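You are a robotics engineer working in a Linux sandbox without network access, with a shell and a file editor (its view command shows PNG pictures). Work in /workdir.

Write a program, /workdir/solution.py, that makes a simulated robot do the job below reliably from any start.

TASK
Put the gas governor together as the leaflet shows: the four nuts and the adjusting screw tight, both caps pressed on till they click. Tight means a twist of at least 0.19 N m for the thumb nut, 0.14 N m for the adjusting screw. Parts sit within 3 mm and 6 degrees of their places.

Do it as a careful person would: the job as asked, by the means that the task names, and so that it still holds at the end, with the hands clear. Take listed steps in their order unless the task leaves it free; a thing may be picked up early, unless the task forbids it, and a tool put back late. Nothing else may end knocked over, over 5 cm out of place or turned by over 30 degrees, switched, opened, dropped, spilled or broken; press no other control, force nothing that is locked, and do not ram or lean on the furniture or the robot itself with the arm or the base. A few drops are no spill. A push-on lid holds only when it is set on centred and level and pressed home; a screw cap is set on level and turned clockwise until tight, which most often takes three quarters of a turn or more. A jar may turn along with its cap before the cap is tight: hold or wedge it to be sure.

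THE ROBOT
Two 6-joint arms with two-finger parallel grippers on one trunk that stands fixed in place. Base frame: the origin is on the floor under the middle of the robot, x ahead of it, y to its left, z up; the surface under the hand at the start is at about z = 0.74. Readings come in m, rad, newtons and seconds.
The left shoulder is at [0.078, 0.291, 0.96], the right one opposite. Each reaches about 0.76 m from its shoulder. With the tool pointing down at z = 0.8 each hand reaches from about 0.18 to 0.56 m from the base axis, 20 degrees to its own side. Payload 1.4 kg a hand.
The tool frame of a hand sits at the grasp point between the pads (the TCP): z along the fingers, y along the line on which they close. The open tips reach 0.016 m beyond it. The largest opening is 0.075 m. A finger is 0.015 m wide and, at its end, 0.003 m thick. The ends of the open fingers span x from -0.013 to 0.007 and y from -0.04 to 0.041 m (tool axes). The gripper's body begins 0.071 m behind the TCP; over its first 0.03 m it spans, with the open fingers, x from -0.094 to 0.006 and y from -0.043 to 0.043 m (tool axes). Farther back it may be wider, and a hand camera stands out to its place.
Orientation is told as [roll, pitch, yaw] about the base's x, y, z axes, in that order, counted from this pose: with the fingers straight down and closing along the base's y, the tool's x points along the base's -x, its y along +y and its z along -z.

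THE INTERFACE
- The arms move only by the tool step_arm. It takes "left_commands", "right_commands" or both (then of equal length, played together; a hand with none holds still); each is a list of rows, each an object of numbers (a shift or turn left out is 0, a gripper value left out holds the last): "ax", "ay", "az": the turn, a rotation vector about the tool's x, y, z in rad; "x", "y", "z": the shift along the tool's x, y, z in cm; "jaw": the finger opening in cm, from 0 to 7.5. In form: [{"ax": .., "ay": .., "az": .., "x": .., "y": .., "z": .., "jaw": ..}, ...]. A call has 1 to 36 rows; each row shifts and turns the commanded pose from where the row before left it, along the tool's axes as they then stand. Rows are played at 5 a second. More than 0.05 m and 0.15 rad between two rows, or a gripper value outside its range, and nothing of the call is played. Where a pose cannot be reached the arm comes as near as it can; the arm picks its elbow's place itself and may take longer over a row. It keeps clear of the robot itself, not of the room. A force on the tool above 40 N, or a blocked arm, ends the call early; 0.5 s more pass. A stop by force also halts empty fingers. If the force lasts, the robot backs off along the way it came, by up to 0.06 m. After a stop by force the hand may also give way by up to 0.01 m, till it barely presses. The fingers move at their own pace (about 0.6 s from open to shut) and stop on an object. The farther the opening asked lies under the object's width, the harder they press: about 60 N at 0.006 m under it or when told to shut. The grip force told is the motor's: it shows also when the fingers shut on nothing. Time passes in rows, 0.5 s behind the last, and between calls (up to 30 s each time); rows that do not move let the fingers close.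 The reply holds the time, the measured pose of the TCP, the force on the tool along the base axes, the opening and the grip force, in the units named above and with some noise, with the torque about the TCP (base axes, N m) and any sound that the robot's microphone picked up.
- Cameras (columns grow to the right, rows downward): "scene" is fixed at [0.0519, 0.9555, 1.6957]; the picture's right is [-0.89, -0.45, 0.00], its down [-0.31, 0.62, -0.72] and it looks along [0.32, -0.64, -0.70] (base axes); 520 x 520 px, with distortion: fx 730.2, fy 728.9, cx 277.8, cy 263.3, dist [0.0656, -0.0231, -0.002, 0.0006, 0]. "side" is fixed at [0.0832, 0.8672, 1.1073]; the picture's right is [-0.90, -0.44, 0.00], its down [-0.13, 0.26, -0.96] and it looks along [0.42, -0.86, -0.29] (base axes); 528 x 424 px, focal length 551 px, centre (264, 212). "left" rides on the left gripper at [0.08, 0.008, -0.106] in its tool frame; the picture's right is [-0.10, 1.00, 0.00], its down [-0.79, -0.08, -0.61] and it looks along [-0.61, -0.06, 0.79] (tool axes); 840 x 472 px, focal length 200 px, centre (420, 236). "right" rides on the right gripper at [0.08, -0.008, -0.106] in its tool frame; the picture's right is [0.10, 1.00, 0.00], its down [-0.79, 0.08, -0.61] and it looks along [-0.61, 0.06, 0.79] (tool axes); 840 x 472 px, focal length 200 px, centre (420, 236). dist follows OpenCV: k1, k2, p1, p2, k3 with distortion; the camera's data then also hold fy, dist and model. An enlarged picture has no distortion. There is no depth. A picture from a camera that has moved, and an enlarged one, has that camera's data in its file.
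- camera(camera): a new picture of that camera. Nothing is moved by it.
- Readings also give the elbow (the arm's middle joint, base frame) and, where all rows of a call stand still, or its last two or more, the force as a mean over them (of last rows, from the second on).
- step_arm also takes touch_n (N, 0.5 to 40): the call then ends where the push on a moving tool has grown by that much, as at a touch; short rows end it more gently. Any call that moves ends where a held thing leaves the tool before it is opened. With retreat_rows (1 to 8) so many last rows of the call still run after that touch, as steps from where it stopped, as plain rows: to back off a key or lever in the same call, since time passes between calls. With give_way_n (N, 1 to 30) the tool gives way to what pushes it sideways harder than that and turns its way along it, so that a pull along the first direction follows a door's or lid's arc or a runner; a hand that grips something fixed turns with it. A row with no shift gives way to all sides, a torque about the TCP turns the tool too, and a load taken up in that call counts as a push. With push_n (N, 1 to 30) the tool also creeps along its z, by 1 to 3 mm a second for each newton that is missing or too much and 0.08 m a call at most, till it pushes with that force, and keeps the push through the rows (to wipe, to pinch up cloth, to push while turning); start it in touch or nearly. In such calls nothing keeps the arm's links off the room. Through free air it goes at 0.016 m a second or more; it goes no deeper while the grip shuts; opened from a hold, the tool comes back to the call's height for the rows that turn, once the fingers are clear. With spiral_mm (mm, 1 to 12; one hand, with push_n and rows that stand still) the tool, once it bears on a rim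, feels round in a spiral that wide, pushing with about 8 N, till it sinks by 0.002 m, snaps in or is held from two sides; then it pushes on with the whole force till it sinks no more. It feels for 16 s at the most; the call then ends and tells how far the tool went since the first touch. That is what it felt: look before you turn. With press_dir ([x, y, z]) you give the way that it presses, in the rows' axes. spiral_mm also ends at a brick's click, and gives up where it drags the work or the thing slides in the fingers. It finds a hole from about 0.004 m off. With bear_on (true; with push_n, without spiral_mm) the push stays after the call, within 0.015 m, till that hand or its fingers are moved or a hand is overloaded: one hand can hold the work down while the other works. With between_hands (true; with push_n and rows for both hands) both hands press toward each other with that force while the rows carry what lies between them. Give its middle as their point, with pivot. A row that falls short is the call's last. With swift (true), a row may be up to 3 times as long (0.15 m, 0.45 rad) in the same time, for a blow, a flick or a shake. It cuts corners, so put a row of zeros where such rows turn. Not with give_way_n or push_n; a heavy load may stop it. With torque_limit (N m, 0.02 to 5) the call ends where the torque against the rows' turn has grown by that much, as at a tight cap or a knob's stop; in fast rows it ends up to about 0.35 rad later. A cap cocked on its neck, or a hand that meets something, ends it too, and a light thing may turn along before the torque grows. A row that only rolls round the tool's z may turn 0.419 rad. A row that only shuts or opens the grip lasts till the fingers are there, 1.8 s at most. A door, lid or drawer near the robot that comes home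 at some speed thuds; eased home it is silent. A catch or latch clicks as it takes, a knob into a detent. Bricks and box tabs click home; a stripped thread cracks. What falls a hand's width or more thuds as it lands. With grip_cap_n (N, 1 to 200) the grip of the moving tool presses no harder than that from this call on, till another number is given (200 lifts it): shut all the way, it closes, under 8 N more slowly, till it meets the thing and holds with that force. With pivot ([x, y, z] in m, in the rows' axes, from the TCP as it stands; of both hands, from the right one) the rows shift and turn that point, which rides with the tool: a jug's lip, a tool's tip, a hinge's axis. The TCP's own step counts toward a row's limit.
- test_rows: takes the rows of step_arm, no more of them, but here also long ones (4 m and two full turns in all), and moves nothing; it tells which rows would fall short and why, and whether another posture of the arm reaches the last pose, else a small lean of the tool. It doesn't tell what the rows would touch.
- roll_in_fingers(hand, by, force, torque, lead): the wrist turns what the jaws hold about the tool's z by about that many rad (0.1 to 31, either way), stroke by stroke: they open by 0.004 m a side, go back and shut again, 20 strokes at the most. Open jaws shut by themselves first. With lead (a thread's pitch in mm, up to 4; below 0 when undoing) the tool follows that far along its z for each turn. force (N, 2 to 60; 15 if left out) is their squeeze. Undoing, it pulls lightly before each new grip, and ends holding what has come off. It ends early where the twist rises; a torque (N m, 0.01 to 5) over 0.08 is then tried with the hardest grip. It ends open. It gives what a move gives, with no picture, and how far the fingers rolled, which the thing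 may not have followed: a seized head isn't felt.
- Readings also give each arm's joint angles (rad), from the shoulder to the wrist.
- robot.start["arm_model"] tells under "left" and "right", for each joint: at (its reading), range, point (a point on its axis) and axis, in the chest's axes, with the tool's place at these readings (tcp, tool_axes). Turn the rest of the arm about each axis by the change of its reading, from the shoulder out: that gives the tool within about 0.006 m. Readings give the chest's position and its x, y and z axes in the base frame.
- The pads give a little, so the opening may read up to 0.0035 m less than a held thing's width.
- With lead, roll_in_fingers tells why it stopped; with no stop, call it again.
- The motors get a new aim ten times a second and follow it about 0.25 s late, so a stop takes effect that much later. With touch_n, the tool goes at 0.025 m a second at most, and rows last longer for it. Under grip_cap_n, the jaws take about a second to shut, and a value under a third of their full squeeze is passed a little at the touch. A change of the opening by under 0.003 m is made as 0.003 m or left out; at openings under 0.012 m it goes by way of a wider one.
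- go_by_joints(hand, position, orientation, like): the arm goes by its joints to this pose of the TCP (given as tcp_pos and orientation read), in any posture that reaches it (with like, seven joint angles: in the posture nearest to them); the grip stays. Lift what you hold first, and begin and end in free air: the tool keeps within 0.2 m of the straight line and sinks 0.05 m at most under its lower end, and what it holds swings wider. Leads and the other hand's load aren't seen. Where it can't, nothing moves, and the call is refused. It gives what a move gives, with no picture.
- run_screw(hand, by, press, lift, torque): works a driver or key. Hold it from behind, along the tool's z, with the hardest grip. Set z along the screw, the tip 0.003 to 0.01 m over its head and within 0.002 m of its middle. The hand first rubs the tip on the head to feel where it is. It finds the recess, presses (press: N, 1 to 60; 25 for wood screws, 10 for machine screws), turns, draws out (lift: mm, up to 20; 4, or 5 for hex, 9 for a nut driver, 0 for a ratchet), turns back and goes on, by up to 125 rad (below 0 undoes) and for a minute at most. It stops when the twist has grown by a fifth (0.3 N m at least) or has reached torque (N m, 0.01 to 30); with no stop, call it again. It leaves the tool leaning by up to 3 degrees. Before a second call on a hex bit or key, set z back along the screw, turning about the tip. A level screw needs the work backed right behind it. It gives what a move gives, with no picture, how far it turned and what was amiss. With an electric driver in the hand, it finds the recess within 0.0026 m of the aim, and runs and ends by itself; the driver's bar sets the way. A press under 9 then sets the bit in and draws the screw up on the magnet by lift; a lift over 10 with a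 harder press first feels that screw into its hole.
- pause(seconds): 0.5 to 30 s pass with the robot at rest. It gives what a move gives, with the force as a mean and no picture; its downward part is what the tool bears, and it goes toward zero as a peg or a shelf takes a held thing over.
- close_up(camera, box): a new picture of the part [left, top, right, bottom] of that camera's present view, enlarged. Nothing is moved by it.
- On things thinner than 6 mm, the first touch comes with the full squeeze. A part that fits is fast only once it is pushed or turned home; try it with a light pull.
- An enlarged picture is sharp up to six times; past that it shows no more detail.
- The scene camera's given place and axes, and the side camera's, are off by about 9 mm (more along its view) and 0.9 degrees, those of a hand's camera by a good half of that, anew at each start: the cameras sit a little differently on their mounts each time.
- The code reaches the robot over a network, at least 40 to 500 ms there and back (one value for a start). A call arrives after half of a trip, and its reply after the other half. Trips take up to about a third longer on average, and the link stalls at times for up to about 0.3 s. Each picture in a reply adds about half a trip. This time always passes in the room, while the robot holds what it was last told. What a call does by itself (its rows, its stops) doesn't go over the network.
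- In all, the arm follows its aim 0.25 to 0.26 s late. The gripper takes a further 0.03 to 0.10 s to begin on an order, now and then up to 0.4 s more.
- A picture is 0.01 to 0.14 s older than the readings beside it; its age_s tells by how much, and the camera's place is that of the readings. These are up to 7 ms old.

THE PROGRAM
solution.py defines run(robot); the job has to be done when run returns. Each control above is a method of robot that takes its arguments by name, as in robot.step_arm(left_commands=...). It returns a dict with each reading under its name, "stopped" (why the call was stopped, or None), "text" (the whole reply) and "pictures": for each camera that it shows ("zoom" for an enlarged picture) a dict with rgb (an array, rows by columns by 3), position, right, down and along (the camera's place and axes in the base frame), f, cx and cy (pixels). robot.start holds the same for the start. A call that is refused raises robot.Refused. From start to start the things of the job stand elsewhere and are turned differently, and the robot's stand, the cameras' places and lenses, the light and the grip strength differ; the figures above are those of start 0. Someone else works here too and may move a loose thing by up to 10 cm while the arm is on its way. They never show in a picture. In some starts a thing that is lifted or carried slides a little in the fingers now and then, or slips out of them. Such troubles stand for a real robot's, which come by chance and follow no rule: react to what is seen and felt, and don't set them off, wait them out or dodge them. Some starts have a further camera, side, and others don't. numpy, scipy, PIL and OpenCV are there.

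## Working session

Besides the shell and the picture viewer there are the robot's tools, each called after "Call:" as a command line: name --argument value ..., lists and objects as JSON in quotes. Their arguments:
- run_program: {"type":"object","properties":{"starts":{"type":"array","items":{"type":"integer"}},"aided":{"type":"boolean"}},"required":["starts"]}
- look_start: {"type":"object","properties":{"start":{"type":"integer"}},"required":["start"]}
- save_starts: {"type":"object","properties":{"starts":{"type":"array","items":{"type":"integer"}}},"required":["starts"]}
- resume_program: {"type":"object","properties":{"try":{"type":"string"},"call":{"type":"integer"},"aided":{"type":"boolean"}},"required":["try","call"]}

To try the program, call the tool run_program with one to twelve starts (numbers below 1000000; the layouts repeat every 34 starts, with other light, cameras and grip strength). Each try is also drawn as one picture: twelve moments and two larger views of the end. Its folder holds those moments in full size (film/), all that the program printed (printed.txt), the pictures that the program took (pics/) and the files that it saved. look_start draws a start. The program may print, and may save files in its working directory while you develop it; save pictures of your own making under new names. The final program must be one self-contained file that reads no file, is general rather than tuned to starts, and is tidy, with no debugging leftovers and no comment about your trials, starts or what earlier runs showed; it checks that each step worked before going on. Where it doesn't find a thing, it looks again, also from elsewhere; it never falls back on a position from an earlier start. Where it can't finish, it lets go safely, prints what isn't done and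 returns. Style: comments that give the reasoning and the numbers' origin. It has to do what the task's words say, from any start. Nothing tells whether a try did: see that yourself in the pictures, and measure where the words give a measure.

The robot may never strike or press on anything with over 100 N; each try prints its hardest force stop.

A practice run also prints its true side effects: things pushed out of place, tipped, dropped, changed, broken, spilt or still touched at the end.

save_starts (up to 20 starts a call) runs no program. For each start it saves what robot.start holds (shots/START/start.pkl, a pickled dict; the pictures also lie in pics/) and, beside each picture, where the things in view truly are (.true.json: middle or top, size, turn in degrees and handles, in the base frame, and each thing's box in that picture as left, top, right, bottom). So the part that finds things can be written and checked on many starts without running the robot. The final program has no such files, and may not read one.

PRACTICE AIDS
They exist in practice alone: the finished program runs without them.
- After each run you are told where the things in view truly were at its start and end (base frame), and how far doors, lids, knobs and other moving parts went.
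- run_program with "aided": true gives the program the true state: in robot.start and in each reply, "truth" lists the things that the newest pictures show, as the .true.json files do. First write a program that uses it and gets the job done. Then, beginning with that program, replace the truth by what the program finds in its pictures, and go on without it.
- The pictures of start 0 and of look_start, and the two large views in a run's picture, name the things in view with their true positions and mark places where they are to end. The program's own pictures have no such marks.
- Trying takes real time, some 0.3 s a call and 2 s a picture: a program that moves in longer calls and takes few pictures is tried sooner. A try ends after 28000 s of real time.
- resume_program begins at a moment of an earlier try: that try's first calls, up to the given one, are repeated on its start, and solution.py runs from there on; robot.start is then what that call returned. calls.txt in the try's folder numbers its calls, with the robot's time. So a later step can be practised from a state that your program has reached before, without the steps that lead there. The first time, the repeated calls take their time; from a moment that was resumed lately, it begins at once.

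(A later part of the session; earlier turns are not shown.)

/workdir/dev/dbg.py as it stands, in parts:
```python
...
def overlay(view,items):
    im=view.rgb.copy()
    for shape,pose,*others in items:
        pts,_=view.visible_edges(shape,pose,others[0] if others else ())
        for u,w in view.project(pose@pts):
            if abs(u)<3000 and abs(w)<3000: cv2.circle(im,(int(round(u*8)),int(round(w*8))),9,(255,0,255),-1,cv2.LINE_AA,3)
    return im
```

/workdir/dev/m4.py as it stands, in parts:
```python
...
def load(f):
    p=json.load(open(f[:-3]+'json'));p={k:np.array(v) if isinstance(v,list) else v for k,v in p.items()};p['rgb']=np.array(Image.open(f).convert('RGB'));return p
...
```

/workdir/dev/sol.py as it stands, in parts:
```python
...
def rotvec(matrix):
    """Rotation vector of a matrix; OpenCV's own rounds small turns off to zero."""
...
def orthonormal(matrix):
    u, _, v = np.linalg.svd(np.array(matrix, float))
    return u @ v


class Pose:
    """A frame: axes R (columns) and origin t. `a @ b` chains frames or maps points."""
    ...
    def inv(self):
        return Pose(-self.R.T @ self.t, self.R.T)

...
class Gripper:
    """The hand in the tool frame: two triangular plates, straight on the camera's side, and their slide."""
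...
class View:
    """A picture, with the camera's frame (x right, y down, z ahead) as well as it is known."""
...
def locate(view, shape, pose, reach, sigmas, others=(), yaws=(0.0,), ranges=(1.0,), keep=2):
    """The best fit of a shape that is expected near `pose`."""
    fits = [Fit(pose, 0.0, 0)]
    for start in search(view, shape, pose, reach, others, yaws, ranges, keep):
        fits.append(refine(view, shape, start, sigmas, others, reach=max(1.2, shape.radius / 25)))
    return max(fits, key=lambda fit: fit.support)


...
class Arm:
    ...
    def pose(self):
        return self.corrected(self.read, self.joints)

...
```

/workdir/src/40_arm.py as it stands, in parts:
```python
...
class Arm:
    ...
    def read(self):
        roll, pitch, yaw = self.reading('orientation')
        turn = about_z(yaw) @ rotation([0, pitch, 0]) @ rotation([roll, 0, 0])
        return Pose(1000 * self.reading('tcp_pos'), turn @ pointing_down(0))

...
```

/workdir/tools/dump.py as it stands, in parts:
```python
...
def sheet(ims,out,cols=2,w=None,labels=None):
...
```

```bash
cd /workdir && ls -la . src dev tools runs && cat src/10_geometry.py src/20_shapes.py
```

```text
.:
total 72
drwxr-xr-x 10 agent agent  4096 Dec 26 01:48 .
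drwxr-xr-x 22 root  root   4096 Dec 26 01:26 ..
drwxr-xr-x  3 agent agent  4096 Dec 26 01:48 dev
drwxr-xr-x  2 agent agent  4096 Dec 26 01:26 pics
drwxr-xr-x 12 agent agent  4096 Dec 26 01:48 runs
drwxr-xr-x 22 agent agent  4096 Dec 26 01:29 shots
-rw-r--r--  1 agent agent 31419 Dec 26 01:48 solution.py
drwxr-xr-x  2 agent agent  4096 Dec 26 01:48 src
drwxr-xr-x  3 agent agent  4096 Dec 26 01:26 start0
drwxr-xr-x  2 agent agent  4096 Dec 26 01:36 tools
drwxr-xr-x  2 agent agent  4096 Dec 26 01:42 view

dev:
total 38460
drwxr-xr-x  3 agent agent     4096 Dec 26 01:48 .
drwxr-xr-x 10 agent agent     4096 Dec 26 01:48 ..
drwxr-xr-x  2 agent agent     4096 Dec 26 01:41 __pycache__
-rw-r--r--  1 agent agent     3811 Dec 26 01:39 base.py
-rw-r--r--  1 agent agent      321 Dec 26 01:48 build.py
-rw-r--r--  1 agent agent      761 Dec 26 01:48 dbg.py
-rw-r--r--  1 agent agent     2091 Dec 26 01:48 e1.py
-rw-r--r--  1 agent agent     6968 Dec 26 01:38 edge0.py
-rw-r--r--  1 agent agent 39269596 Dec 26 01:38 m1.pkl
-rw-r--r--  1 agent agent      813 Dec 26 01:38 m1.py
-rw-r--r--  1 agent agent    18861 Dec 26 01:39 m2.pkl
-rw-r--r--  1 agent agent      996 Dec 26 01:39 m2.py
-rw-r--r--  1 agent agent     1198 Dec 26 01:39 m3.py
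-rw-r--r--  1 agent agent     4434 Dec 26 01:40 m4.py
-rw-r--r--  1 agent agent     2596 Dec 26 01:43 m5.py
-rw-r--r--  1 agent agent    28565 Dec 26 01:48 sol.py

runs:
total 48
drwxr-xr-x 12 agent agent 4096 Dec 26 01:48 .
drwxr-xr-x 10 agent agent 4096 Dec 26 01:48 ..
drwxr-xr-x  4 agent agent 4096 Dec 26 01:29 002_start0
drwxr-xr-x  4 agent agent 4096 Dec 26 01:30 003_start0
drwxr-xr-x  4 agent agent 4096 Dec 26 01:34 004_start0
drwxr-xr-x  4 agent agent 4096 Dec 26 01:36 005_start0
drwxr-xr-x  4 agent agent 4096 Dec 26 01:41 006_start0
drwxr-xr-x  4 agent agent 4096 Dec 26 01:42 007_start0
drwxr-xr-x  4 agent agent 4096 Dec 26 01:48 008_start1
drwxr-xr-x  4 agent agent 4096 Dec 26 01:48 008_start13
drwxr-xr-x  4 agent agent 4096 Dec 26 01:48 008_start19
drwxr-xr-x  4 agent agent 4096 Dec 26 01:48 008_start7

src:
total 44
drwxr-xr-x  2 agent agent 4096 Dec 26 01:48 .
drwxr-xr-x 10 agent agent 4096 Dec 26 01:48 ..
-rw-r--r--  1 agent agent 2768 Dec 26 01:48 10_geometry.py
-rw-r--r--  1 agent agent 8405 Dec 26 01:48 20_shapes.py
-rw-r--r--  1 agent agent 9693 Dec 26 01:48 30_fitting.py
-rw-r--r--  1 agent agent 7699 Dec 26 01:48 40_arm.py

tools:
total 16
drwxr-xr-x  2 agent agent 4096 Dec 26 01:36 .
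drwxr-xr-x 10 agent agent 4096 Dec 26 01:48 ..
-rw-r--r--  1 agent agent  621 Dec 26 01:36 dump.py
-rw-r--r--  1 agent agent  651 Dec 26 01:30 mont.py
import math

import cv2
import numpy as np
from scipy import ndimage
from scipy.optimize import least_squares

# Lengths are in mm and angles in rad throughout; the robot's m and cm are converted in Arm.
TABLE = 740.0  # height of the bench, from the task
UP = np.array([0.0, 0.0, 1.0])


class Trouble(Exception):
    """A step did not work out."""


# ---------------------------------------------------------------- rigid motions

def rotation(vector):
    return cv2.Rodrigues(np.asarray(vector, float))[0]


def rotvec(matrix):
    """Rotation vector of a matrix; OpenCV's own rounds small turns off to zero."""
    axis = 0.5 * np.array([matrix[2, 1] - matrix[1, 2], matrix[0, 2] - matrix[2, 0], matrix[1, 0] - matrix[0, 1]])
    sine, cosine = np.linalg.norm(axis), 0.5 * (np.trace(matrix) - 1)
    if cosine < -0.9:
        return cv2.Rodrigues(np.ascontiguousarray(matrix))[0].ravel()
    return axis * (math.atan2(sine, cosine) / sine if sine > 1e-9 else 1.0)


def about_z(angle):
    return rotation([0, 0, angle])


def unit(v):
    v = np.asarray(v, float)
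    return v / (np.linalg.norm(v, axis=-1, keepdims=True) + 1e-12)


def turn_onto(a, b):
    """The shortest turn that takes the direction a to b."""
    axis = np.cross(a, b)
    return rotation(unit(axis) * math.atan2(np.linalg.norm(axis), np.dot(a, b)))


def wrap(angle, period=2 * math.pi):
    return (angle + period / 2) % period - period / 2


def orthonormal(matrix):
    u, _, v = np.linalg.svd(np.array(matrix, float))
    return u @ v


class Pose:
    """A frame: axes R (columns) and origin t. `a @ b` chains frames or maps points."""

    def __init__(self, t=(0, 0, 0), R=None):
        self.t = np.array(t, float)
        self.R = np.eye(3) if R is None else np.array(R, float)

    def __matmul__(self, other):
        if isinstance(other, Pose):
            return Pose(self.R @ other.t + self.t, self.R @ other.R)
        return np.asarray(other, float) @ self.R.T + self.t

    def inv(self):
        return Pose(-self.R.T @ self.t, self.R.T)

    def moved(self, shift):
        return Pose(self.t + shift, self.R)

    def raised(self, height):
        return self.moved(UP * height)

    @property
    def yaw(self):
        return math.atan2(self.R[1, 0] - self.R[0, 1], self.R[0, 0] + self.R[1, 1])

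    @property
    def lean(self):
        return math.acos(min(1.0, self.R[2, 2]))


def standing(xy, yaw=0.0, z=TABLE):
    return Pose([xy[0], xy[1], z], about_z(yaw))


def pointing_down(heading, tilt=0.0):
    """Tool axes with the camera looking along `heading`, the fingers leaning that way by `tilt`."""
    return about_z(heading) @ rotation([0, -tilt, 0]) @ np.diag([-1.0, 1.0, -1.0])


def heading_of(tool):
    return math.atan2(-tool.R[0, 1], tool.R[1, 1])


# ---------------------------------------------------------------- shapes
# All sizes were measured in enlarged pictures of the parts. A part's frame has its origin in the
# middle of its foot and z up its axis, the way it stands on the bench and sits in the governor.

SKIN = 0.2  # solids are shrunk by this much, so that an edge is not hidden by its own faces


class Shape:
    """Edges that show in pictures, and the solid that hides what lies behind it."""

    def __init__(self, radius, height, symmetry=0.0):
        self.radius, self.height, self.symmetry = radius, height, symmetry  # symmetry 0: round
        self.edges, self.walls, self.solids = [], [], []

    def line(self, a, b, spacing=3.0):
        a, b = np.array(a, float), np.array(b, float)
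        n = max(2, round(np.linalg.norm(b - a) / spacing))
        along = 0.06 + 0.88 * (np.arange(n) + 0.5) / n
        self.edges.append(np.c_[a + along[:, None] * (b - a), np.tile(unit(b - a), (n, 1))])
        return self

    def polygon(self, corners, z, spacing=3.0):
        for a, b in zip(corners, np.roll(corners, -1, 0)):
            self.line([*a, z], [*b, z], spacing)
        return self

    def ring(self, r, z, at=(0, 0)):
        n = int(np.clip(4 * r, 12, 56))
        a = (np.arange(n) + 0.5) * 2 * np.pi / n
        c, s = np.cos(a), np.sin(a)
        self.edges.append(np.c_[at[0] + r * c, at[1] + r * s, np.full(n, z), -s, c, 0 * a])
        return self

    def turned(self, profile, bore=0.0, at=(0, 0), no_edge=()):
        """A round solid from its (radius, height) corners, bottom to top, with a bore through it."""
        radii, heights = np.array(profile, float).T
        for i, (r, z) in enumerate(profile):
            if i not in no_edge:
                self.ring(r, z, at)
            if i and r == radii[i - 1] and z - heights[i - 1] > 3:
                self.walls.append((*at, r, heights[i - 1], z))
        if bore:
            self.ring(bore, heights[-1], at)
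        steps = heights + 1e-4 * np.arange(len(heights))

        def solid(x, y, z):
            r = np.hypot(x - at[0], y - at[1])
            return (r < np.interp(z + SKIN, steps, radii, 0, 0) - SKIN) & (r > (bore + SKIN if bore else -1))
        self.solids.append(solid)
        return self

    def plate(self, half, thickness, hole=0.0, hollow=lambda r, z: False):
        """A square with 6 mm cut off its corners, and holes for the studs."""
        cut = half - 6
        corners = [(half, cut), (cut, half), (-cut, half), (-half, cut),
                   (-half, -cut), (-cut, -half), (cut, -half), (half, -cut)]
        self.polygon(corners, thickness)
        if thickness > 3:
            self.polygon(corners, 0, 8.0)
        if thickness > 20:
            for corner in corners:
                self.line([*corner, 0], [*corner, thickness], 6.0)
        for stud in STUDS if hole else []:
            self.ring(hole, thickness, stud)
        self.solids.append(lambda x, y, z: (np.maximum(abs(x), abs(y)) < half - SKIN)
                           & (abs(x) + abs(y) < half + cut - SKIN) & (z > 0) & (z < thickness - SKIN)
                           & np.logical_not(hollow(np.hypot(x, y), z)))
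        return self

    def plus(self, other, offset):
        """This shape with another one fixed to it."""
        dx, dy, dz = offset
        both = Shape(self.radius, max(self.height, dz + other.height), self.symmetry)
        both.edges = self.edges + [e + [dx, dy, dz, 0, 0, 0] for e in other.edges]
        both.walls = self.walls + [(x + dx, y + dy, r, a + dz, b + dz) for x, y, r, a, b in other.walls]
        both.solids = self.solids + [lambda x, y, z: other.contains(np.stack([x - dx, y - dy, z - dz], -1))]
        return both

    def contains(self, points):
        near = ((np.hypot(points[..., 0], points[..., 1]) < self.radius + 1)
                & (points[..., 2] > -1) & (points[..., 2] < self.height + 1))
        inside = np.zeros(near.shape, bool)
        x, y, z = points[near].T
        inside[near] = np.any([solid(x, y, z) for solid in self.solids], 0)
        return inside

    def outline(self, eye):
        """Points and directions of all edges, with the cylinders' flanks as seen from `eye`."""
        flanks = Shape(0, 0)
        for x, y, r, z0, z1 in self.walls:
            dx, dy = eye[0] - x, eye[1] - y
            half = math.acos(min(1.0, r / (math.hypot(dx, dy) + 1e-9)))
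            for a in math.atan2(dy, dx) + np.array([half, -half]):
                foot = x + r * math.cos(a), y + r * math.sin(a)
                flanks.line([*foot, z0], [*foot, z1], 2.2)
        rows = np.vstack(self.edges + flanks.edges)
        return rows[:, :3], rows[:, 3:]


STUDS = [(39.0, 39.0), (-39.0, 39.0), (-39.0, -39.0), (39.0, -39.0)]
STUD_TOP = 70.0
NIPPLE = (64.0, 0.0)  # the test point, on the port along the body's +x
NIPPLE_TOP = 54.0


def body_shape():
    body = Shape(78, STUD_TOP, 2 * math.pi)
    body.plate(50, 46, hollow=lambda r, z: ((r < 33) & (z > 38 - SKIN)) | ((r < 19 + SKIN) & (z > 12)))
    recess = [(33 * math.cos(a), 33 * math.sin(a)) for a in np.arange(16) * math.pi / 8]
    body.polygon(recess, 46, 4.0).polygon(recess, 38, 4.0).ring(18.9, 38)
    for stud in STUDS:
        body.turned([(3, 46), (3, 68), (1.7, STUD_TOP)], at=stud, no_edge=(0, 1))
    hexagon = [(21 * math.cos(a), 20 + 21 * math.sin(a)) for a in np.arange(6) * math.pi / 3]
    for side in (1, -1):
        for a, b in zip(hexagon, np.roll(hexagon, 1, 0)):
            body.line([50 * side, *a], [73.9 * side, *a], 4.0).line([73.9 * side, *a], [73.9 * side, *b], 4.0)
    body.solids.append(lambda x, y, z: (abs(x) > 49) & (abs(x) < 73.9 - SKIN) & (abs(z - 20) < 18.2 - SKIN)
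                       & (0.866 * abs(y) + 0.5 * abs(z - 20) < 18.2 - SKIN))
    return body.turned([(6.5, 38), (6.5, 42), (3.9, 42), (3.9, 52.5), (2.9, NIPPLE_TOP)], at=NIPPLE,
                       no_edge=(0, 1, 2, 3))


SHAPES = {
    'body': body_shape(),
    'filter ring': Shape(18, 33).turned([(17.9, 1), (17.9, 33)], bore=14.5),
    'valve spindle': Shape(13.5, 44).turned([(13.5, 1.6), (13.5, 5.6), (6.25, 5.6), (6.25, 33.7), (4, 33.7),
                                             (4, 41.4), (2.55, 44)]),
    'diaphragm': Shape(66, 19.5, math.pi / 2).plate(49.5, 2, hole=3.6).turned(
        [(13.4, 2), (13.4, 14), (7.9, 14), (7.9, 18.2), (6.5, 19.5)]),
    'spring': Shape(12, 38).turned([(12, 1), (12, 37)], bore=8.8),
    'spring button': Shape(13, 15).turned([(8, 0), (8, 5), (13, 5), (13, 13), (11.5, 15)], no_edge=(0, 1)),
    'cover': Shape(67, 71, math.pi / 2).plate(50, 6, hole=3.4, hollow=lambda r, z: r < 15).turned(
        [(34.8, 6), (17.85, 20.6), (17.85, 70.4)], bore=14.4),
    'thumb nut': Shape(12, 13).turned([(8, 0), (8, 4), (12, 4), (12, 13)], bore=3.15, no_edge=(0, 1)),
    'adjusting screw': Shape(14, 25).turned([(14, 2), (14, 11), (11.9, 11), (11.9, 23.6), (10.8, 24.8)]),
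    'dust cap': Shape(21.5, 27).turned([(21.5, 0), (21.5, 25.5), (20, 27)]),
    'test point cap': Shape(7.5, 18).turned([(7.5, 0), (7.5, 15.8), (6.05, 18)]),
}


class Gripper:
    """The hand in the tool frame: two triangular plates, straight on the camera's side, and their slide."""

    TIP = 16.0

    def __init__(self, opening):
        self.half = opening / 2
        self.drawn = Shape(0, 0)
        for side in (1, -1):
            outer = [(6, 2.64, 15), (5.74, 7.61, -11.5), (7.1, 20.6, -45)]
            inner = [(5, 0.19, 16), (-6.45, 0.17, 16), (-22.4, 0.18, -5), (-46.4, 2.15, -30)]
            apex = [(5.5, 1.0, 15.6), (5.5, 2.0, 15.6)]
            for chain, spacing in ((outer, 2.0), (inner, 2.5), (apex, 0.25)):
                points = [(x, side * (self.half + y), z) for x, y, z in chain]
                    self.drawn.line(a, b, spacing)

    def contains(self, points, margin=0.6):
        x, out, up = points[..., 0], abs(points[..., 1]) - self.half, self.TIP - points[..., 2]
        thickness = np.interp(up, [0, 27, 61, 70], [2.7, 7.6, 20.6, 23])
        back = np.interp(up, [0, 21, 46, 58, 66], [6.5, 22.4, 46.4, 64, 94])
        finger = ((up > -margin) & (out > -margin + 0.4) & (out < thickness + margin)
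                  & (x < 6.3 + margin) & (x > -back - margin))
        slide = (up > 69 - margin) & (out < 23 + margin) & (x < 8 + margin) & (x > -94 - margin)
        return (finger | slide) & (up < 100)
```

```bash
cd /workdir && cat src/30_fitting.py src/40_arm.py dev/build.py dev/dbg.py dev/e1.py
```

```text
# ---------------------------------------------------------------- fitting shapes to pictures

class View:
    """A picture, with the camera's frame (x right, y down, z ahead) as well as it is known."""

    def __init__(self, picture, camera, blockers=()):
        self.rgb, self.camera, self.blockers = picture['rgb'], camera, list(blockers)
        self.f = picture['f']
        self.centre = np.array([picture['cx'], picture['cy']]) - 0.5
        self.size = np.array(self.rgb.shape[1::-1])
        self._smooth = None

    @property
    def smooth(self):
        """Lightly smoothed, with dark tones lifted, so that black parts show against black fingers."""
        if self._smooth is None:
            blurred = cv2.GaussianBlur(self.rgb.astype(np.float32), (0, 0), 0.9)
            self._smooth = 255 * ((blurred + 8) / 263) ** np.float32(0.7)
        return self._smooth

    def project(self, points):
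        seen = self.camera.inv() @ points
        return seen[..., :2] / np.maximum(seen[..., 2:], 1.0) * self.f + self.centre

    def on_plane(self, pixels, z):
        """Where the rays through these pixels meet a level plane."""
        flat = (np.asarray(pixels, float) - self.centre) / self.f
        rays = np.concatenate([flat, np.ones_like(flat[..., :1])], -1) @ self.camera.R.T
        return self.camera.t + rays * ((z - self.camera.t[2]) / np.minimum(rays[..., 2:], -1e-3))

    def within(self, pixels, border=3):
        return np.all((pixels > border) & (pixels < self.size - 1 - border), -1)

    def scale(self, point):
        """Pixels per mm at a point."""
        return self.f / max((self.camera.inv() @ point)[2], 1.0)

    def unhidden(self, points, solids):
        """Walks from each point toward the camera, finely at first, to see if anything is in the way."""
        steps = np.r_[np.arange(0.7, 8, 0.6), np.arange(8, 150, 1.8)]
        rays = self.camera.t - points
        length = np.linalg.norm(rays, axis=1)[:, None]
        path = points[:, None] + (rays / length)[:, None] * np.minimum(steps, length)[..., None]
        clear = np.ones(len(points), bool)
        for solid, pose in solids:
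            clear[clear] = ~solid.contains(pose.inv() @ path[clear]).any(1)
        return clear

    def visible_edges(self, shape, pose, others=()):
        points, directions = shape.outline(pose.inv() @ self.camera.t)
        solids = ([(shape, pose)] if shape.solids else []) + list(others) + self.blockers
        keep = self.unhidden(pose @ points, solids)
        return points[keep], directions[keep]

    def edge_pixels(self, pose, points, directions):
        """The pixels of edge points, and the edges' normals there."""
        pixels = self.project(pose @ points)
        along = unit(self.project(pose @ (points + 0.05 * directions)) - pixels)
        return pixels, along[:, ::-1] * [1, -1]

    def crossings(self, pixels, normals, reach):
        """Where the colour steps along each normal (px), and how surely each step is an edge (0 to 1)."""
        s = np.arange(-reach - 1, reach + 1.01, 0.5)
        line = pixels[:, None] + normals[:, None] * s[:, None]
        profile = 0
        for aside in (-2, -1, 0, 1, 2):
            spots = (line + aside * (normals[:, ::-1] * [1, -1])[:, None]).astype(np.float32)
            profile = profile + cv2.remap(self.smooth, spots[..., 0], spots[..., 1], cv2.INTER_CUBIC,
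                                          borderMode=cv2.BORDER_REPLICATE) / 5
        slope = np.linalg.norm(profile[:, 2:] - profile[:, :-2], axis=2)
        before, here, after = slope[:, :-2], slope[:, 1:-1], slope[:, 2:]
        offsets = s[2:-2] + 0.25 * np.clip((before - after) / np.minimum(before - 2 * here + after, -1e-6), -1, 1)
        # The mat's grain gives slopes of up to 4 grey levels a pixel, real edges 8 and more.
        return offsets, np.where((here >= before) & (here >= after), here ** 2 / (here ** 2 + 6.0 ** 2), 0)


class Fit:
    def __init__(self, pose, support, shown, spread=None):
        self.pose = pose
        self.support = support  # how much of the outline that should show was found, 0 to 1
        self.shown = shown  # number of edge points that should show
        self.spread = spread  # covariance of the pose: shifts and turns along its own axes


def edge_field(view, centre, half, shrink):
    """Edge directions round a pixel as doubled-angle vectors, so that a dot product compares them."""
    n = int(half / shrink)
    to_picture = np.array([[shrink, 0, centre[0] - n * shrink], [0, shrink, centre[1] - n * shrink]], float)
    source = view.smooth if shrink < 1.3 else cv2.GaussianBlur(view.smooth, (0, 0), 0.45 * shrink)
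    patch = cv2.warpAffine(source, to_picture, (2 * n + 1, 2 * n + 1), borderMode=cv2.BORDER_REPLICATE,
                           flags=cv2.INTER_LINEAR | cv2.WARP_INVERSE_MAP)
    gx, gy = cv2.Sobel(patch, -1, 1, 0) / 8, cv2.Sobel(patch, -1, 0, 1) / 8
    energy = (gx * gx + gy * gy).sum(2) + (7.0 + 1.5 * shrink) ** 2
    field = np.dstack([(gx * gx - gy * gy).sum(2) / energy, (2 * gx * gy).sum(2) / energy])
    return cv2.GaussianBlur(field, (0, 0), 0.7), n


def search(view, shape, pose, reach, others=(), yaws=(0.0,), ranges=(1.0,), keep=1):
    """Slides the outline over the picture, by up to `reach` mm, turned by `yaws` and moved along the
    line of sight by the factors `ranges`. Returns the best few poses."""
    middle = pose @ [0, 0, shape.height / 2]
    scale, centre = view.scale(middle), view.project(middle)
    shrink = max(1.0, scale * max(shape.radius, reach / 2, 18) / 45)
    slide = int(reach * scale / shrink) + 1
    field, n = edge_field(view, centre, 1.9 * math.hypot(shape.radius, shape.height / 2) * scale / min(ranges)
                          + (slide + 2) * shrink, shrink)
    planes = np.ascontiguousarray(field.transpose(2, 0, 1))
    windows = np.lib.stride_tricks.sliding_window_view(planes, (2 * slide + 1,) * 2, (1, 2))
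    found = []
    for yaw in yaws:
        turned = pose @ Pose(R=about_z(yaw))
        points, directions = view.visible_edges(shape, turned, others)
        stride = len(points) // 160 + 1
        for factor in ranges if len(points) > 10 else ():
            trial = turned.moved((middle - view.camera.t) * (factor - 1))
            pixels, normals = view.edge_pixels(trial, points[::stride], directions[::stride])
            cells = np.clip(np.round((pixels - centre) / shrink).astype(int) + n - slide, 0, 2 * (n - slide))
            score = np.zeros((2 * slide + 1,) * 2, np.float32)
            for (u, v), (a, b) in zip(cells, normals):
                score = cv2.scaleAdd(windows[0, v, u], a * a - b * b, score)
                score = cv2.scaleAdd(windows[1, v, u], 2 * a * b, score)
            v, u = np.unravel_index(score.argmax(), score.shape)
            shift = view.camera.R @ np.array([u - slide, v - slide, 0]) * shrink * factor / scale
            found.append((score[v, u] / len(cells), trial.moved(shift)))
    return [pose for _, pose in sorted(found, key=lambda item: -item[0])[:keep]]


def refine(view, shape, pose, sigmas, others=(), prior=None, reach=2.0):
    """Pulls the outline onto the picture's edges within `reach` mm. `sigmas` tell how far the pose may
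    be from `prior`: shifts and turns along its own axes, about the shape's middle."""
    middle = Pose([0, 0, shape.height / 2])
    prior = (prior or pose) @ middle
    stiffness = np.diag(1 / np.square(sigmas))
    scale = view.scale(pose @ middle.t)
    fine = max(0.6, 0.12 * scale)  # px: the meshes' facets stray about 0.1 mm from true circles
    start = max(reach * scale, 3.0)
    for span, widths in ((start, [start / 2, start / 3, start / 5]), (4 * fine, [2 * fine, 1.4 * fine, fine, fine])):
        points, directions = view.visible_edges(shape, pose, others)
        pixels, normals = view.edge_pixels(pose, points, directions)
        keep = view.within(pixels)
        if keep.sum() < 12:
            return Fit(pose, 0.0, 0)
        points, pixels, normals = points[keep], pixels[keep], normals[keep]
        offsets, sureness = view.crossings(pixels, normals, span)
        rows = np.arange(len(points))
        for width in np.maximum(widths, fine):
            def across(p):
                return ((view.project(p @ points) - pixels) * normals).sum(1)

            def nudged(d):
                return pose @ middle @ Pose(d[:3], rotation(d[3:])) @ middle.inv()
            now = across(pose)
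            misses = offsets - now[:, None]
            pull = sureness * np.exp(-0.5 * (misses / width) ** 2)
            best = pull.argmax(1)
            miss, pull = misses[rows, best], pull[rows, best]
            # Neighbouring points err alike, hence a doubt of 1.5 widths for each of them.
            weight = pull / (1.5 * width) ** 2
            slopes = np.array([(across(nudged(d)) - now) / 1e-4 for d in 1e-4 * np.eye(6)]).T
            astray = (pose @ middle).inv() @ prior
            information = slopes.T @ (slopes * weight[:, None]) + stiffness
            step = np.linalg.solve(information, slopes.T @ (weight * miss)
                                   + stiffness @ np.r_[astray.t, rotvec(astray.R)])
            pose = nudged(step)
    return Fit(pose, float(pull.mean()), len(points), np.linalg.inv(information))


def locate(view, shape, pose, reach, sigmas, others=(), yaws=(0.0,), ranges=(1.0,), keep=2):
    """The best fit of a shape that is expected near `pose`."""
    fits = [Fit(pose, 0.0, 0)]
    for start in search(view, shape, pose, reach, others, yaws, ranges, keep):
        fits.append(refine(view, shape, start, sigmas, others, reach=max(1.2, shape.radius / 25)))
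    return max(fits, key=lambda fit: fit.support)


# ---------------------------------------------------------------- the arms

class Link:
    """The robot and its latest reply."""

    def __init__(self, robot):
        self.robot, self.reply = robot, robot.start

    def call(self, control, **arguments):
        self.reply = getattr(self.robot, control)(**arguments)
        return self.reply


class Arm:
    """One arm. `read` is the tool's frame by the motors, `pose` the same with what the camera has
    taught about their error. All moves are given in the corrected terms."""

    JOINTS = [0, 1, 3, 4, 5, 6]  # the model's third joint does not move

    def __init__(self, link, name):
        self.link, self.name = link, name
        start = link.robot.start
        model = start['arm_model'][name]
        chest = np.array(start['chest position'])
        self.points = 1000 * (np.array(model['point'])[self.JOINTS] + chest)
        self.axes = unit(np.array(model['axis'])[self.JOINTS])
        self.zero = np.array(model['at'])[self.JOINTS]
        self.limits = np.array(model['range'])[self.JOINTS]
        self.home = Pose(1000 * (model['tcp'] + chest), orthonormal(model['tool_axes']).T)
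        self.base = self.points[0, :2]
        self.side = math.copysign(1, self.base[1])
        picture = start['pictures'][name]
        axes = orthonormal([picture['right'], picture['down'], picture['along']]).T
        self.mount = self.read.inv() @ Pose(1000 * np.array(picture['position']), axes)
        self.lens = {key: picture[key] for key in ('f', 'cx', 'cy')}
        self.error = np.zeros(12)
        self.held = None  # (shape, its pose in the tool frame)

    # readings

    def reading(self, key):
        return np.array(self.link.reply[f'{self.name}_{key}'])

    @property
    def read(self):
        roll, pitch, yaw = self.reading('orientation')
        turn = about_z(yaw) @ rotation([0, pitch, 0]) @ rotation([roll, 0, 0])
        return Pose(1000 * self.reading('tcp_pos'), turn @ pointing_down(0))

    @property
    def joints(self):
        return self.reading('joint angles')[self.JOINTS]

    @property
    def opening(self):
        return 1000 * float(self.reading('opening'))

    @property
    def pose(self):
        return self.corrected(self.read, self.joints)

    # kinematics

    def chain(self, joints):
        """The tool's frame, and each joint's point and axis, at these angles."""
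        frame, points, axes = Pose(), [], []
        for point, axis, angle in zip(self.points, self.axes, joints - self.zero):
            points.append(frame @ point)
            axes.append(frame.R @ axis)
            turn = rotation(axis * angle)
            frame = frame @ Pose(point - turn @ point, turn)
        return frame @ self.home, np.array(points), np.array(axes)

    def solve(self, pose, guess=None):
        """Joint angles for a pose, and how far (rad) they stay from any limit; negative if out of reach."""
        if guess is None:
            out = pose.t[:2] - self.base
            bearing = math.atan2(out[1], out[0])
            guess = [-self.side * bearing, 0.6, 1.4, 1.1, 1.57, self.side * wrap(heading_of(pose) - bearing)]
        joints = np.array(guess, float)
        for _ in range(25):
            tool, points, axes = self.chain(joints)
            miss = np.r_[pose.t - tool.t, 200 * rotvec(pose.R @ tool.R.T)]
            if np.linalg.norm(miss) < 0.05:
                # The elbow is straight at 0.24 rad; close to that the arm cannot move outward.
                return joints, min(*(joints - self.limits[:, 0]), *(self.limits[:, 1] - joints), joints[2] - 0.42)
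            slopes = np.r_[np.cross(axes, tool.t - points).T, 200 * axes.T]
            step = slopes.T @ np.linalg.solve(slopes @ slopes.T + 4 * np.eye(6), miss)
            joints += step * min(1.0, 0.4 / abs(step).max())
            joints[2] = max(joints[2], 0.3)
        return joints, -1.0

    def corrected(self, read, joints, error=None):
        """The error is made of zero offsets of the joints, and a turn and a shift along the base axes."""
        error = self.error if error is None else error
        slip = self.chain(joints + error[:6])[0] @ self.chain(joints)[0].inv() @ read
        return Pose(slip.t + error[9:], rotation(error[6:9]) @ slip.R)

    def as_read(self, pose):
        """The reading, and the joint angles and their margin, at which the tool truly has this pose."""
        read, joints = pose, None
        for _ in range(3):
            joints, margin = self.solve(read, joints)
            now = self.corrected(read, joints)
            read = Pose(read.t + pose.t - now.t, pose.R @ now.R.T @ read.R)
        return read, joints, margin

    # moves

    def play(self, reads, opening=None, **options):
        """Runs through these readings in turn, a row for each."""
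        rows, last = [], self.read
        for read in reads:
            step = last.inv() @ read
            rows.append(dict(zip(('x', 'y', 'z', 'ax', 'ay', 'az'), map(float, [*step.t / 10, *rotvec(step.R)]))))
            last = read
        if opening is not None:
            rows[0]['jaw'] = float(np.clip(opening, 0, 75)) / 10
        for first in range(0, len(rows), 36):
            reply = self.link.call('step_arm', **{f'{self.name}_commands': rows[first:first + 36]}, **options)
            if reply['stopped']:
                break
        return reply

    def line(self, pose, stride=25.0, swing=0.12, **options):
        """Moves straight to a pose, by at most `stride` mm and `swing` rad a row."""
        start, goal = self.read, self.as_read(pose)[0]
        shift, turn = goal.t - start.t, rotvec(start.R.T @ goal.R)
        n = max(1, math.ceil(np.linalg.norm(shift) / stride), math.ceil(np.linalg.norm(turn) / swing))
        return self.play([Pose(start.t + shift * k / n, start.R @ rotation(turn * k / n)) for k in range(1, n + 1)],
                         **options)

    def jaws(self, opening, **options):
        return self.link.call('step_arm', **{f'{self.name}_commands': [{'jaw': float(opening) / 10}]}, **options)

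    # pictures

    def look(self, point=None, zoom=1.0):
        """A picture from the hand's camera, enlarged round a point."""
        pose = self.pose
        camera = pose @ self.mount
        if zoom <= 1:
            picture = self.link.robot.camera(camera=self.name)['pictures'][self.name]
        else:
            seen = camera.inv() @ point
            middle = np.array([self.lens['cx'], self.lens['cy']])
            half = np.floor(middle / zoom)
            centre = np.round(np.clip(seen[:2] / max(seen[2], 1) * self.lens['f'] + middle, half, 2 * middle - half))
            box = [int(v) for v in (*(centre - half), *(centre + half))]
            picture = self.link.robot.close_up(camera=self.name, box=box)['pictures']['zoom']
        view = View(picture, camera, [(Gripper(self.opening), pose)])
        view.arm, view.tool, view.read, view.joints = self, pose, self.read, self.joints
        return view

    def calibrate_mount(self):
        """The camera sits some 5 mm off its given place. The outline of the fingers tells where."""
        for opening in (40, 60, 30):
            self.jaws(opening)
            view = self.look(self.pose @ [0, 0, -5], 3.5)
            view.blockers = []
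            fingers = Gripper(self.opening).drawn
            fingers.radius = 45
            fit = locate(view, fingers, view.tool, 16, [6, 6, 6, 0.01, 0.002, 0.01],
                         ranges=np.arange(0.91, 1.1, 0.015), keep=3)
            if fit.support > 0.6:
                self.mount = fit.pose.inv() @ view.camera
                return fit
        raise Trouble(f'the {self.name} camera does not show its fingers')

"""python3 dev/build.py [exp.py]: joins src/*.py (and an experiment) into solution.py"""
import glob,sys
txt=''.join(open(f).read() for f in sorted(glob.glob('/workdir/src/[0-9]*.py')))
open('/workdir/dev/sol.py','w').write(txt)
for f in sys.argv[1:]: txt+='\n'+open(f).read()
open('/workdir/solution.py','w').write(txt)
import pickle as _pk, time as _time
from PIL import Image as _Im
np.set_printoptions(precision=2,suppress=True,linewidth=170,floatmode='fixed')
NAMES={'governor body':'body','governor cover':'cover'}
def truths(reply):
    T={}
    for t in reply['truth']:
        T.setdefault(NAMES.get(t['name'],t['name']),[]).append(standing(np.array(t['centre'][:2])*1000,math.radians(t['yaw']),t['foot_top_z'][0]*1000))
    return T
def overlay(view,items):
    im=view.rgb.copy()
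    for shape,pose,*others in items:
        pts,_=view.visible_edges(shape,pose,others[0] if others else ())
        for u,w in view.project(pose@pts):
            if abs(u)<3000 and abs(w)<3000: cv2.circle(im,(int(round(u*8)),int(round(w*8))),9,(255,0,255),-1,cv2.LINE_AA,3)
    return im
def run(robot):
    link=Link(robot);A=[Arm(link,'left'),Arm(link,'right')]
    T=truths(robot.start);data=[];rng=np.random.default_rng(0)
    for a in A: a.line(Pose([270,a.side*380,960],pointing_down(0)),40)
    for a in A:
        m0=a.mount;f=a.calibrate_mount();print(a.name,f.support,f.shown,(a.mount.t-m0.t),np.degrees(rotvec(a.mount.R@m0.R.T)),np.sqrt(np.diag(f.spread)))
    for a in A:
        a.jaws(75)
        n=0
        for it in range(400):
            name=['body','cover','diaphragm'][it%3]
            if name not in T: continue
            o=T[name][0];out=o.t[:2]-a.base;b=math.atan2(out[1],out[0])
            h=b+rng.uniform(-1.3,1.3);tilt=rng.choice([0,0,0.25,0.5]);z=rng.uniform(860,920);back=rng.uniform(20,110)
            p=Pose([o.t[0]-back*math.cos(h),o.t[1]-back*math.sin(h),z],pointing_down(h,tilt))
            if (p@a.mount).t[0]<220 or p.t[0]>480 or a.solve(p)[1]<0.05: continue
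            q0=a.joints;q1=a.solve(p)[0];k=int(max(abs(q1-q0).max()/0.08,1))+1
            path=[a.chain(q0+(q1-q0)*j/k)[0] for j in range(1,k+1)]
            if min(x.t[2] for x in path)<850: continue
            try: a.play(path)
            except robot.Refused as e: print(e);continue
            mid=o@[0,0,30];v=a.look(mid,np.clip(np.linalg.norm((p@a.mount).t-mid)/85,1.5,4))
            fit=locate(v,SHAPES[name],o,45,[30,30,30,.1,.1,.1],ranges=np.arange(.9,1.11,.025),yaws=(-.06,0,.06),keep=3)
            fit=refine(v,SHAPES[name],fit.pose,[30,30,30,.1,.1,.1],reach=3)
            print(a.name,name,'%.2f'%fit.support,fit.pose.t-o.t,np.degrees(rotvec(fit.pose.R@o.R.T)),a.joints)
            rel=v.tool.inv()@fit.pose
            data.append(dict(hand=a.name,name=name,support=fit.support,rel=(rel.t,rel.R),read=(v.read.t,v.read.R),q=v.joints,q0=q0,true=(o.t,o.R)))
            n+=1
            if n==16: break
        p=Pose([270,a.side*380,960],pointing_down(0));q0=a.joints;q1=a.solve(p)[0];k=int(max(abs(q1-q0).max()/0.08,1))+1
        a.play([a.chain(q0+(q1-q0)*j/k)[0] for j in range(1,k+1)])
    s=dict(robot.start)
    _pk.dump((s,data),open('data.pkl','wb'))
```

```bash
cd /workdir && python3 - <<'E'
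import re
p='src/30_fitting.py'
s=open(p).read()
s=s.replace("return cv2.GaussianBlur(field, (0, 0), 0.7), n","return cv2.GaussianBlur(field.astype(np.float32), (0, 0), 0.7), n")
s=s.replace("score = cv2.scaleAdd(windows[0, v, u], a * a - b * b, score)\n                score = cv2.scaleAdd(windows[1, v, u], 2 * a * b, score)","score += windows[0, v, u] * np.float32(a * a - b * b) + windows[1, v, u] * np.float32(2 * a * b)")
open(p,'w').write(s)
E
python3 dev/build.py dev/dbg.py dev/e1.py; python3 - <<'E'
import pickle
d=pickle.load(open('/workdir/runs/007_start0/data.pkl','rb'))
print(type(d),len(d))
s,L=d
print(s.keys())
for x in L: print({k:(v if k!='pic' else {kk:vv for kk,vv in v.items() if kk in('f','cx','cy')}) for k,v in x.items() if k in('tag','hand','open','pic')})
E
ls pics start0/pics view
```

```text
<class 'tuple'> 2
dict_keys(['stopped', 'text', 'time_s', 'left_tcp_pos', 'left_orientation', 'left_wrist_force', 'left_moment', 'left_opening', 'left_grasp_force', 'left_joint angles', 'left_elbow', 'right_tcp_pos', 'right_orientation', 'right_wrist_force', 'right_moment', 'right_opening', 'right_grasp_force', 'right_joint angles', 'right_elbow', 'chest position', 'chest axes', 'truth', 'pictures', 'arm_model'])
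{'tag': 'side', 'hand': 'left', 'pic': {'f': 1819.1, 'cx': 283.5, 'cy': 305.5}, 'open': 0.0296}
{'tag': 'side', 'hand': 'left', 'pic': {'f': 727.7, 'cx': 272.2, 'cy': 279.8}, 'open': 0.0296}
{'tag': 'side', 'hand': 'left', 'pic': {'f': 1819.3, 'cx': 285.8, 'cy': 308.0}, 'open': 0.0296}
{'tag': 'side', 'hand': 'left', 'pic': {'f': 727.7, 'cx': 273.1, 'cy': 279.8}, 'open': 0.0296}
{'tag': 'side', 'hand': 'left', 'pic': {'f': 1819.1, 'cx': 288.1, 'cy': 313.1}, 'open': 0.0495}
{'tag': 'side', 'hand': 'left', 'pic': {'f': 727.7, 'cx': 274.0, 'cy': 279.8}, 'open': 0.0495}
{'tag': 'finger', 'hand': 'left', 'pic': {'f': 600.6, 'cx': 420.0, 'cy': 164.0}, 'open': 0.0745}
{'tag': 'finger', 'hand': 'left', 'pic': {'f': 600.6, 'cx': 420.0, 'cy': 164.0}, 'open': 0.0595}
{'tag': 'finger', 'hand': 'left', 'pic': {'f': 600.6, 'cx': 420.0, 'cy': 164.0}, 'open': 0.0445}
{'tag': 'finger', 'hand': 'left', 'pic': {'f': 600.6, 'cx': 420.0, 'cy': 164.0}, 'open': 0.0296}
{'tag': 'finger', 'hand': 'left', 'pic': {'f': 600.6, 'cx': 420.0, 'cy': 164.0}, 'open': 0.0145}
{'tag': 'finger', 'hand': 'left', 'pic': {'f': 600.6, 'cx': 420.0, 'cy': 164.0}, 'open': 0.0}
{'tag': 'finger', 'hand': 'right', 'pic': {'f': 600.6, 'cx': 420.0, 'cy': 164.0}, 'open': 0.075}
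{'tag': 'finger', 'hand': 'right', 'pic': {'f': 600.6, 'cx': 420.0, 'cy': 164.0}, 'open': 0.06}
{'tag': 'finger', 'hand': 'right', 'pic': {'f': 600.6, 'cx': 420.0, 'cy': 164.0}, 'open': 0.0451}
{'tag': 'finger', 'hand': 'right', 'pic': {'f': 600.6, 'cx': 420.0, 'cy': 164.0}, 'open': 0.0299}
{'tag': 'finger', 'hand': 'right', 'pic': {'f': 600.6, 'cx': 420.0, 'cy': 164.0}, 'open': 0.015}
{'tag': 'finger', 'hand': 'right', 'pic': {'f': 600.6, 'cx': 420.0, 'cy': 164.0}, 'open': 0.0}
pics:

start0/pics:
000_left.json
000_left.png
000_right.json
000_right.png
000_scene.json
000_scene.png
000_side.json
000_side.png

view:
a.png
b.png
```

View /workdir/start0/pics/000_scene.png

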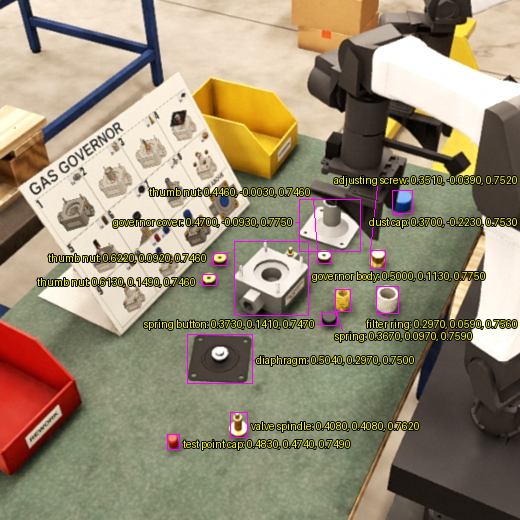

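```bash
cd /workdir && cat > dev/t1.py <<'E'
import sys,time; sys.path.insert(0,'/workdir/dev'); sys.path.insert(0,'/workdir/tools')
from sol import *
exec(open('/workdir/dev/dbg.py').read())
from dump import sheet
s,L=_pk.load(open('/workdir/runs/007_start0/data.pkl','rb'))
ims=[]
for x in L:
    if x['tag']!='finger': continue
    p=x['pic']
    cam=Pose(1000*np.array(p['position']),orthonormal([p['right'],p['down'],p['along']]).T)
    tool=Pose(1000*np.array(x['p']),x['R'])
    v=View(p,cam)
    fingers=Gripper(x['open']*1000).drawn; fingers.radius=45
    t0=time.time()
    fit=locate(v,fingers,tool,16,[6,6,6,.01,.002,.01],ranges=np.arange(.91,1.1,.015),keep=3)
    m0=tool.inv()@cam; m=fit.pose.inv()@cam
    print(x['hand'],x['open'],'%.2f'%fit.support,fit.shown,m.t-m0.t,np.degrees(rotvec(m.R@m0.R.T)),'%.2fs'%(time.time()-t0))
    ims.append(overlay(v,[(fingers,fit.pose)]))
sheet(ims[:4]+ims[6:10],'/workdir/view/a.png',2,700,None)
E
cat tools/dump.py; python3 dev/t1.py
```

```text
import sys,pickle,numpy as np
from PIL import Image,ImageDraw
def sheet(ims,out,cols=2,w=None,labels=None):
    ims=[Image.fromarray(np.asarray(i)) if not isinstance(i,Image.Image) else i for i in ims]
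    if w: ims=[i.resize((w,int(i.height*w/i.width)),Image.LANCZOS) for i in ims]
    W=max(i.width for i in ims);H=max(i.height for i in ims)
    rows=(len(ims)+cols-1)//cols
    M=Image.new('RGB',(W*cols,H*rows))
    for k,i in enumerate(ims):
        i=i.convert('RGB')
        ImageDraw.Draw(i).text((3,3),str(labels[k] if labels else k),fill=(255,0,255))
        M.paste(i,((k%cols)*W,(k//cols)*H))
    M.save(out)
left 0.0745 0.89 130 [1.01 1.12 4.58] [-0.08 -0.19  0.35] 0.04s
left 0.0595 0.90 130 [0.96 1.01 4.53] [-0.12 -0.17  0.33] 0.03s
left 0.0445 0.91 130 [0.87 0.88 4.52] [-0.15 -0.14  0.30] 0.03s
left 0.0296 0.88 130 [0.99 0.82 4.20] [-0.17 -0.12  0.27] 0.03s
left 0.0145 0.84 130 [0.55 0.66 4.50] [-0.21 -0.07  0.25] 0.03s
left 0.0 0.47 130 [12.32  0.27 -9.53] [-0.31  0.05 -0.64] 0.04s
right 0.075 0.88 129 [-2.88  7.12  3.54] [ 0.37  0.15 -0.30] 0.03s
right 0.06 0.88 130 [-3.05  6.89  3.48] [ 0.40  0.18 -0.34] 0.04s
right 0.0451 0.88 130 [-3.03  7.25  3.01] [ 0.45  0.16 -0.27] 0.03s
right 0.0299 0.86 130 [-3.45  7.25  3.58] [ 0.47  0.20 -0.32] 0.03s
right 0.015 0.84 130 [-3.25  7.16  3.30] [ 0.46  0.18 -0.35] 0.03s
right 0.0 0.39 130 [ 1.88  4.49 -1.83] [-0.29  0.03 -1.54] 0.03s
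```

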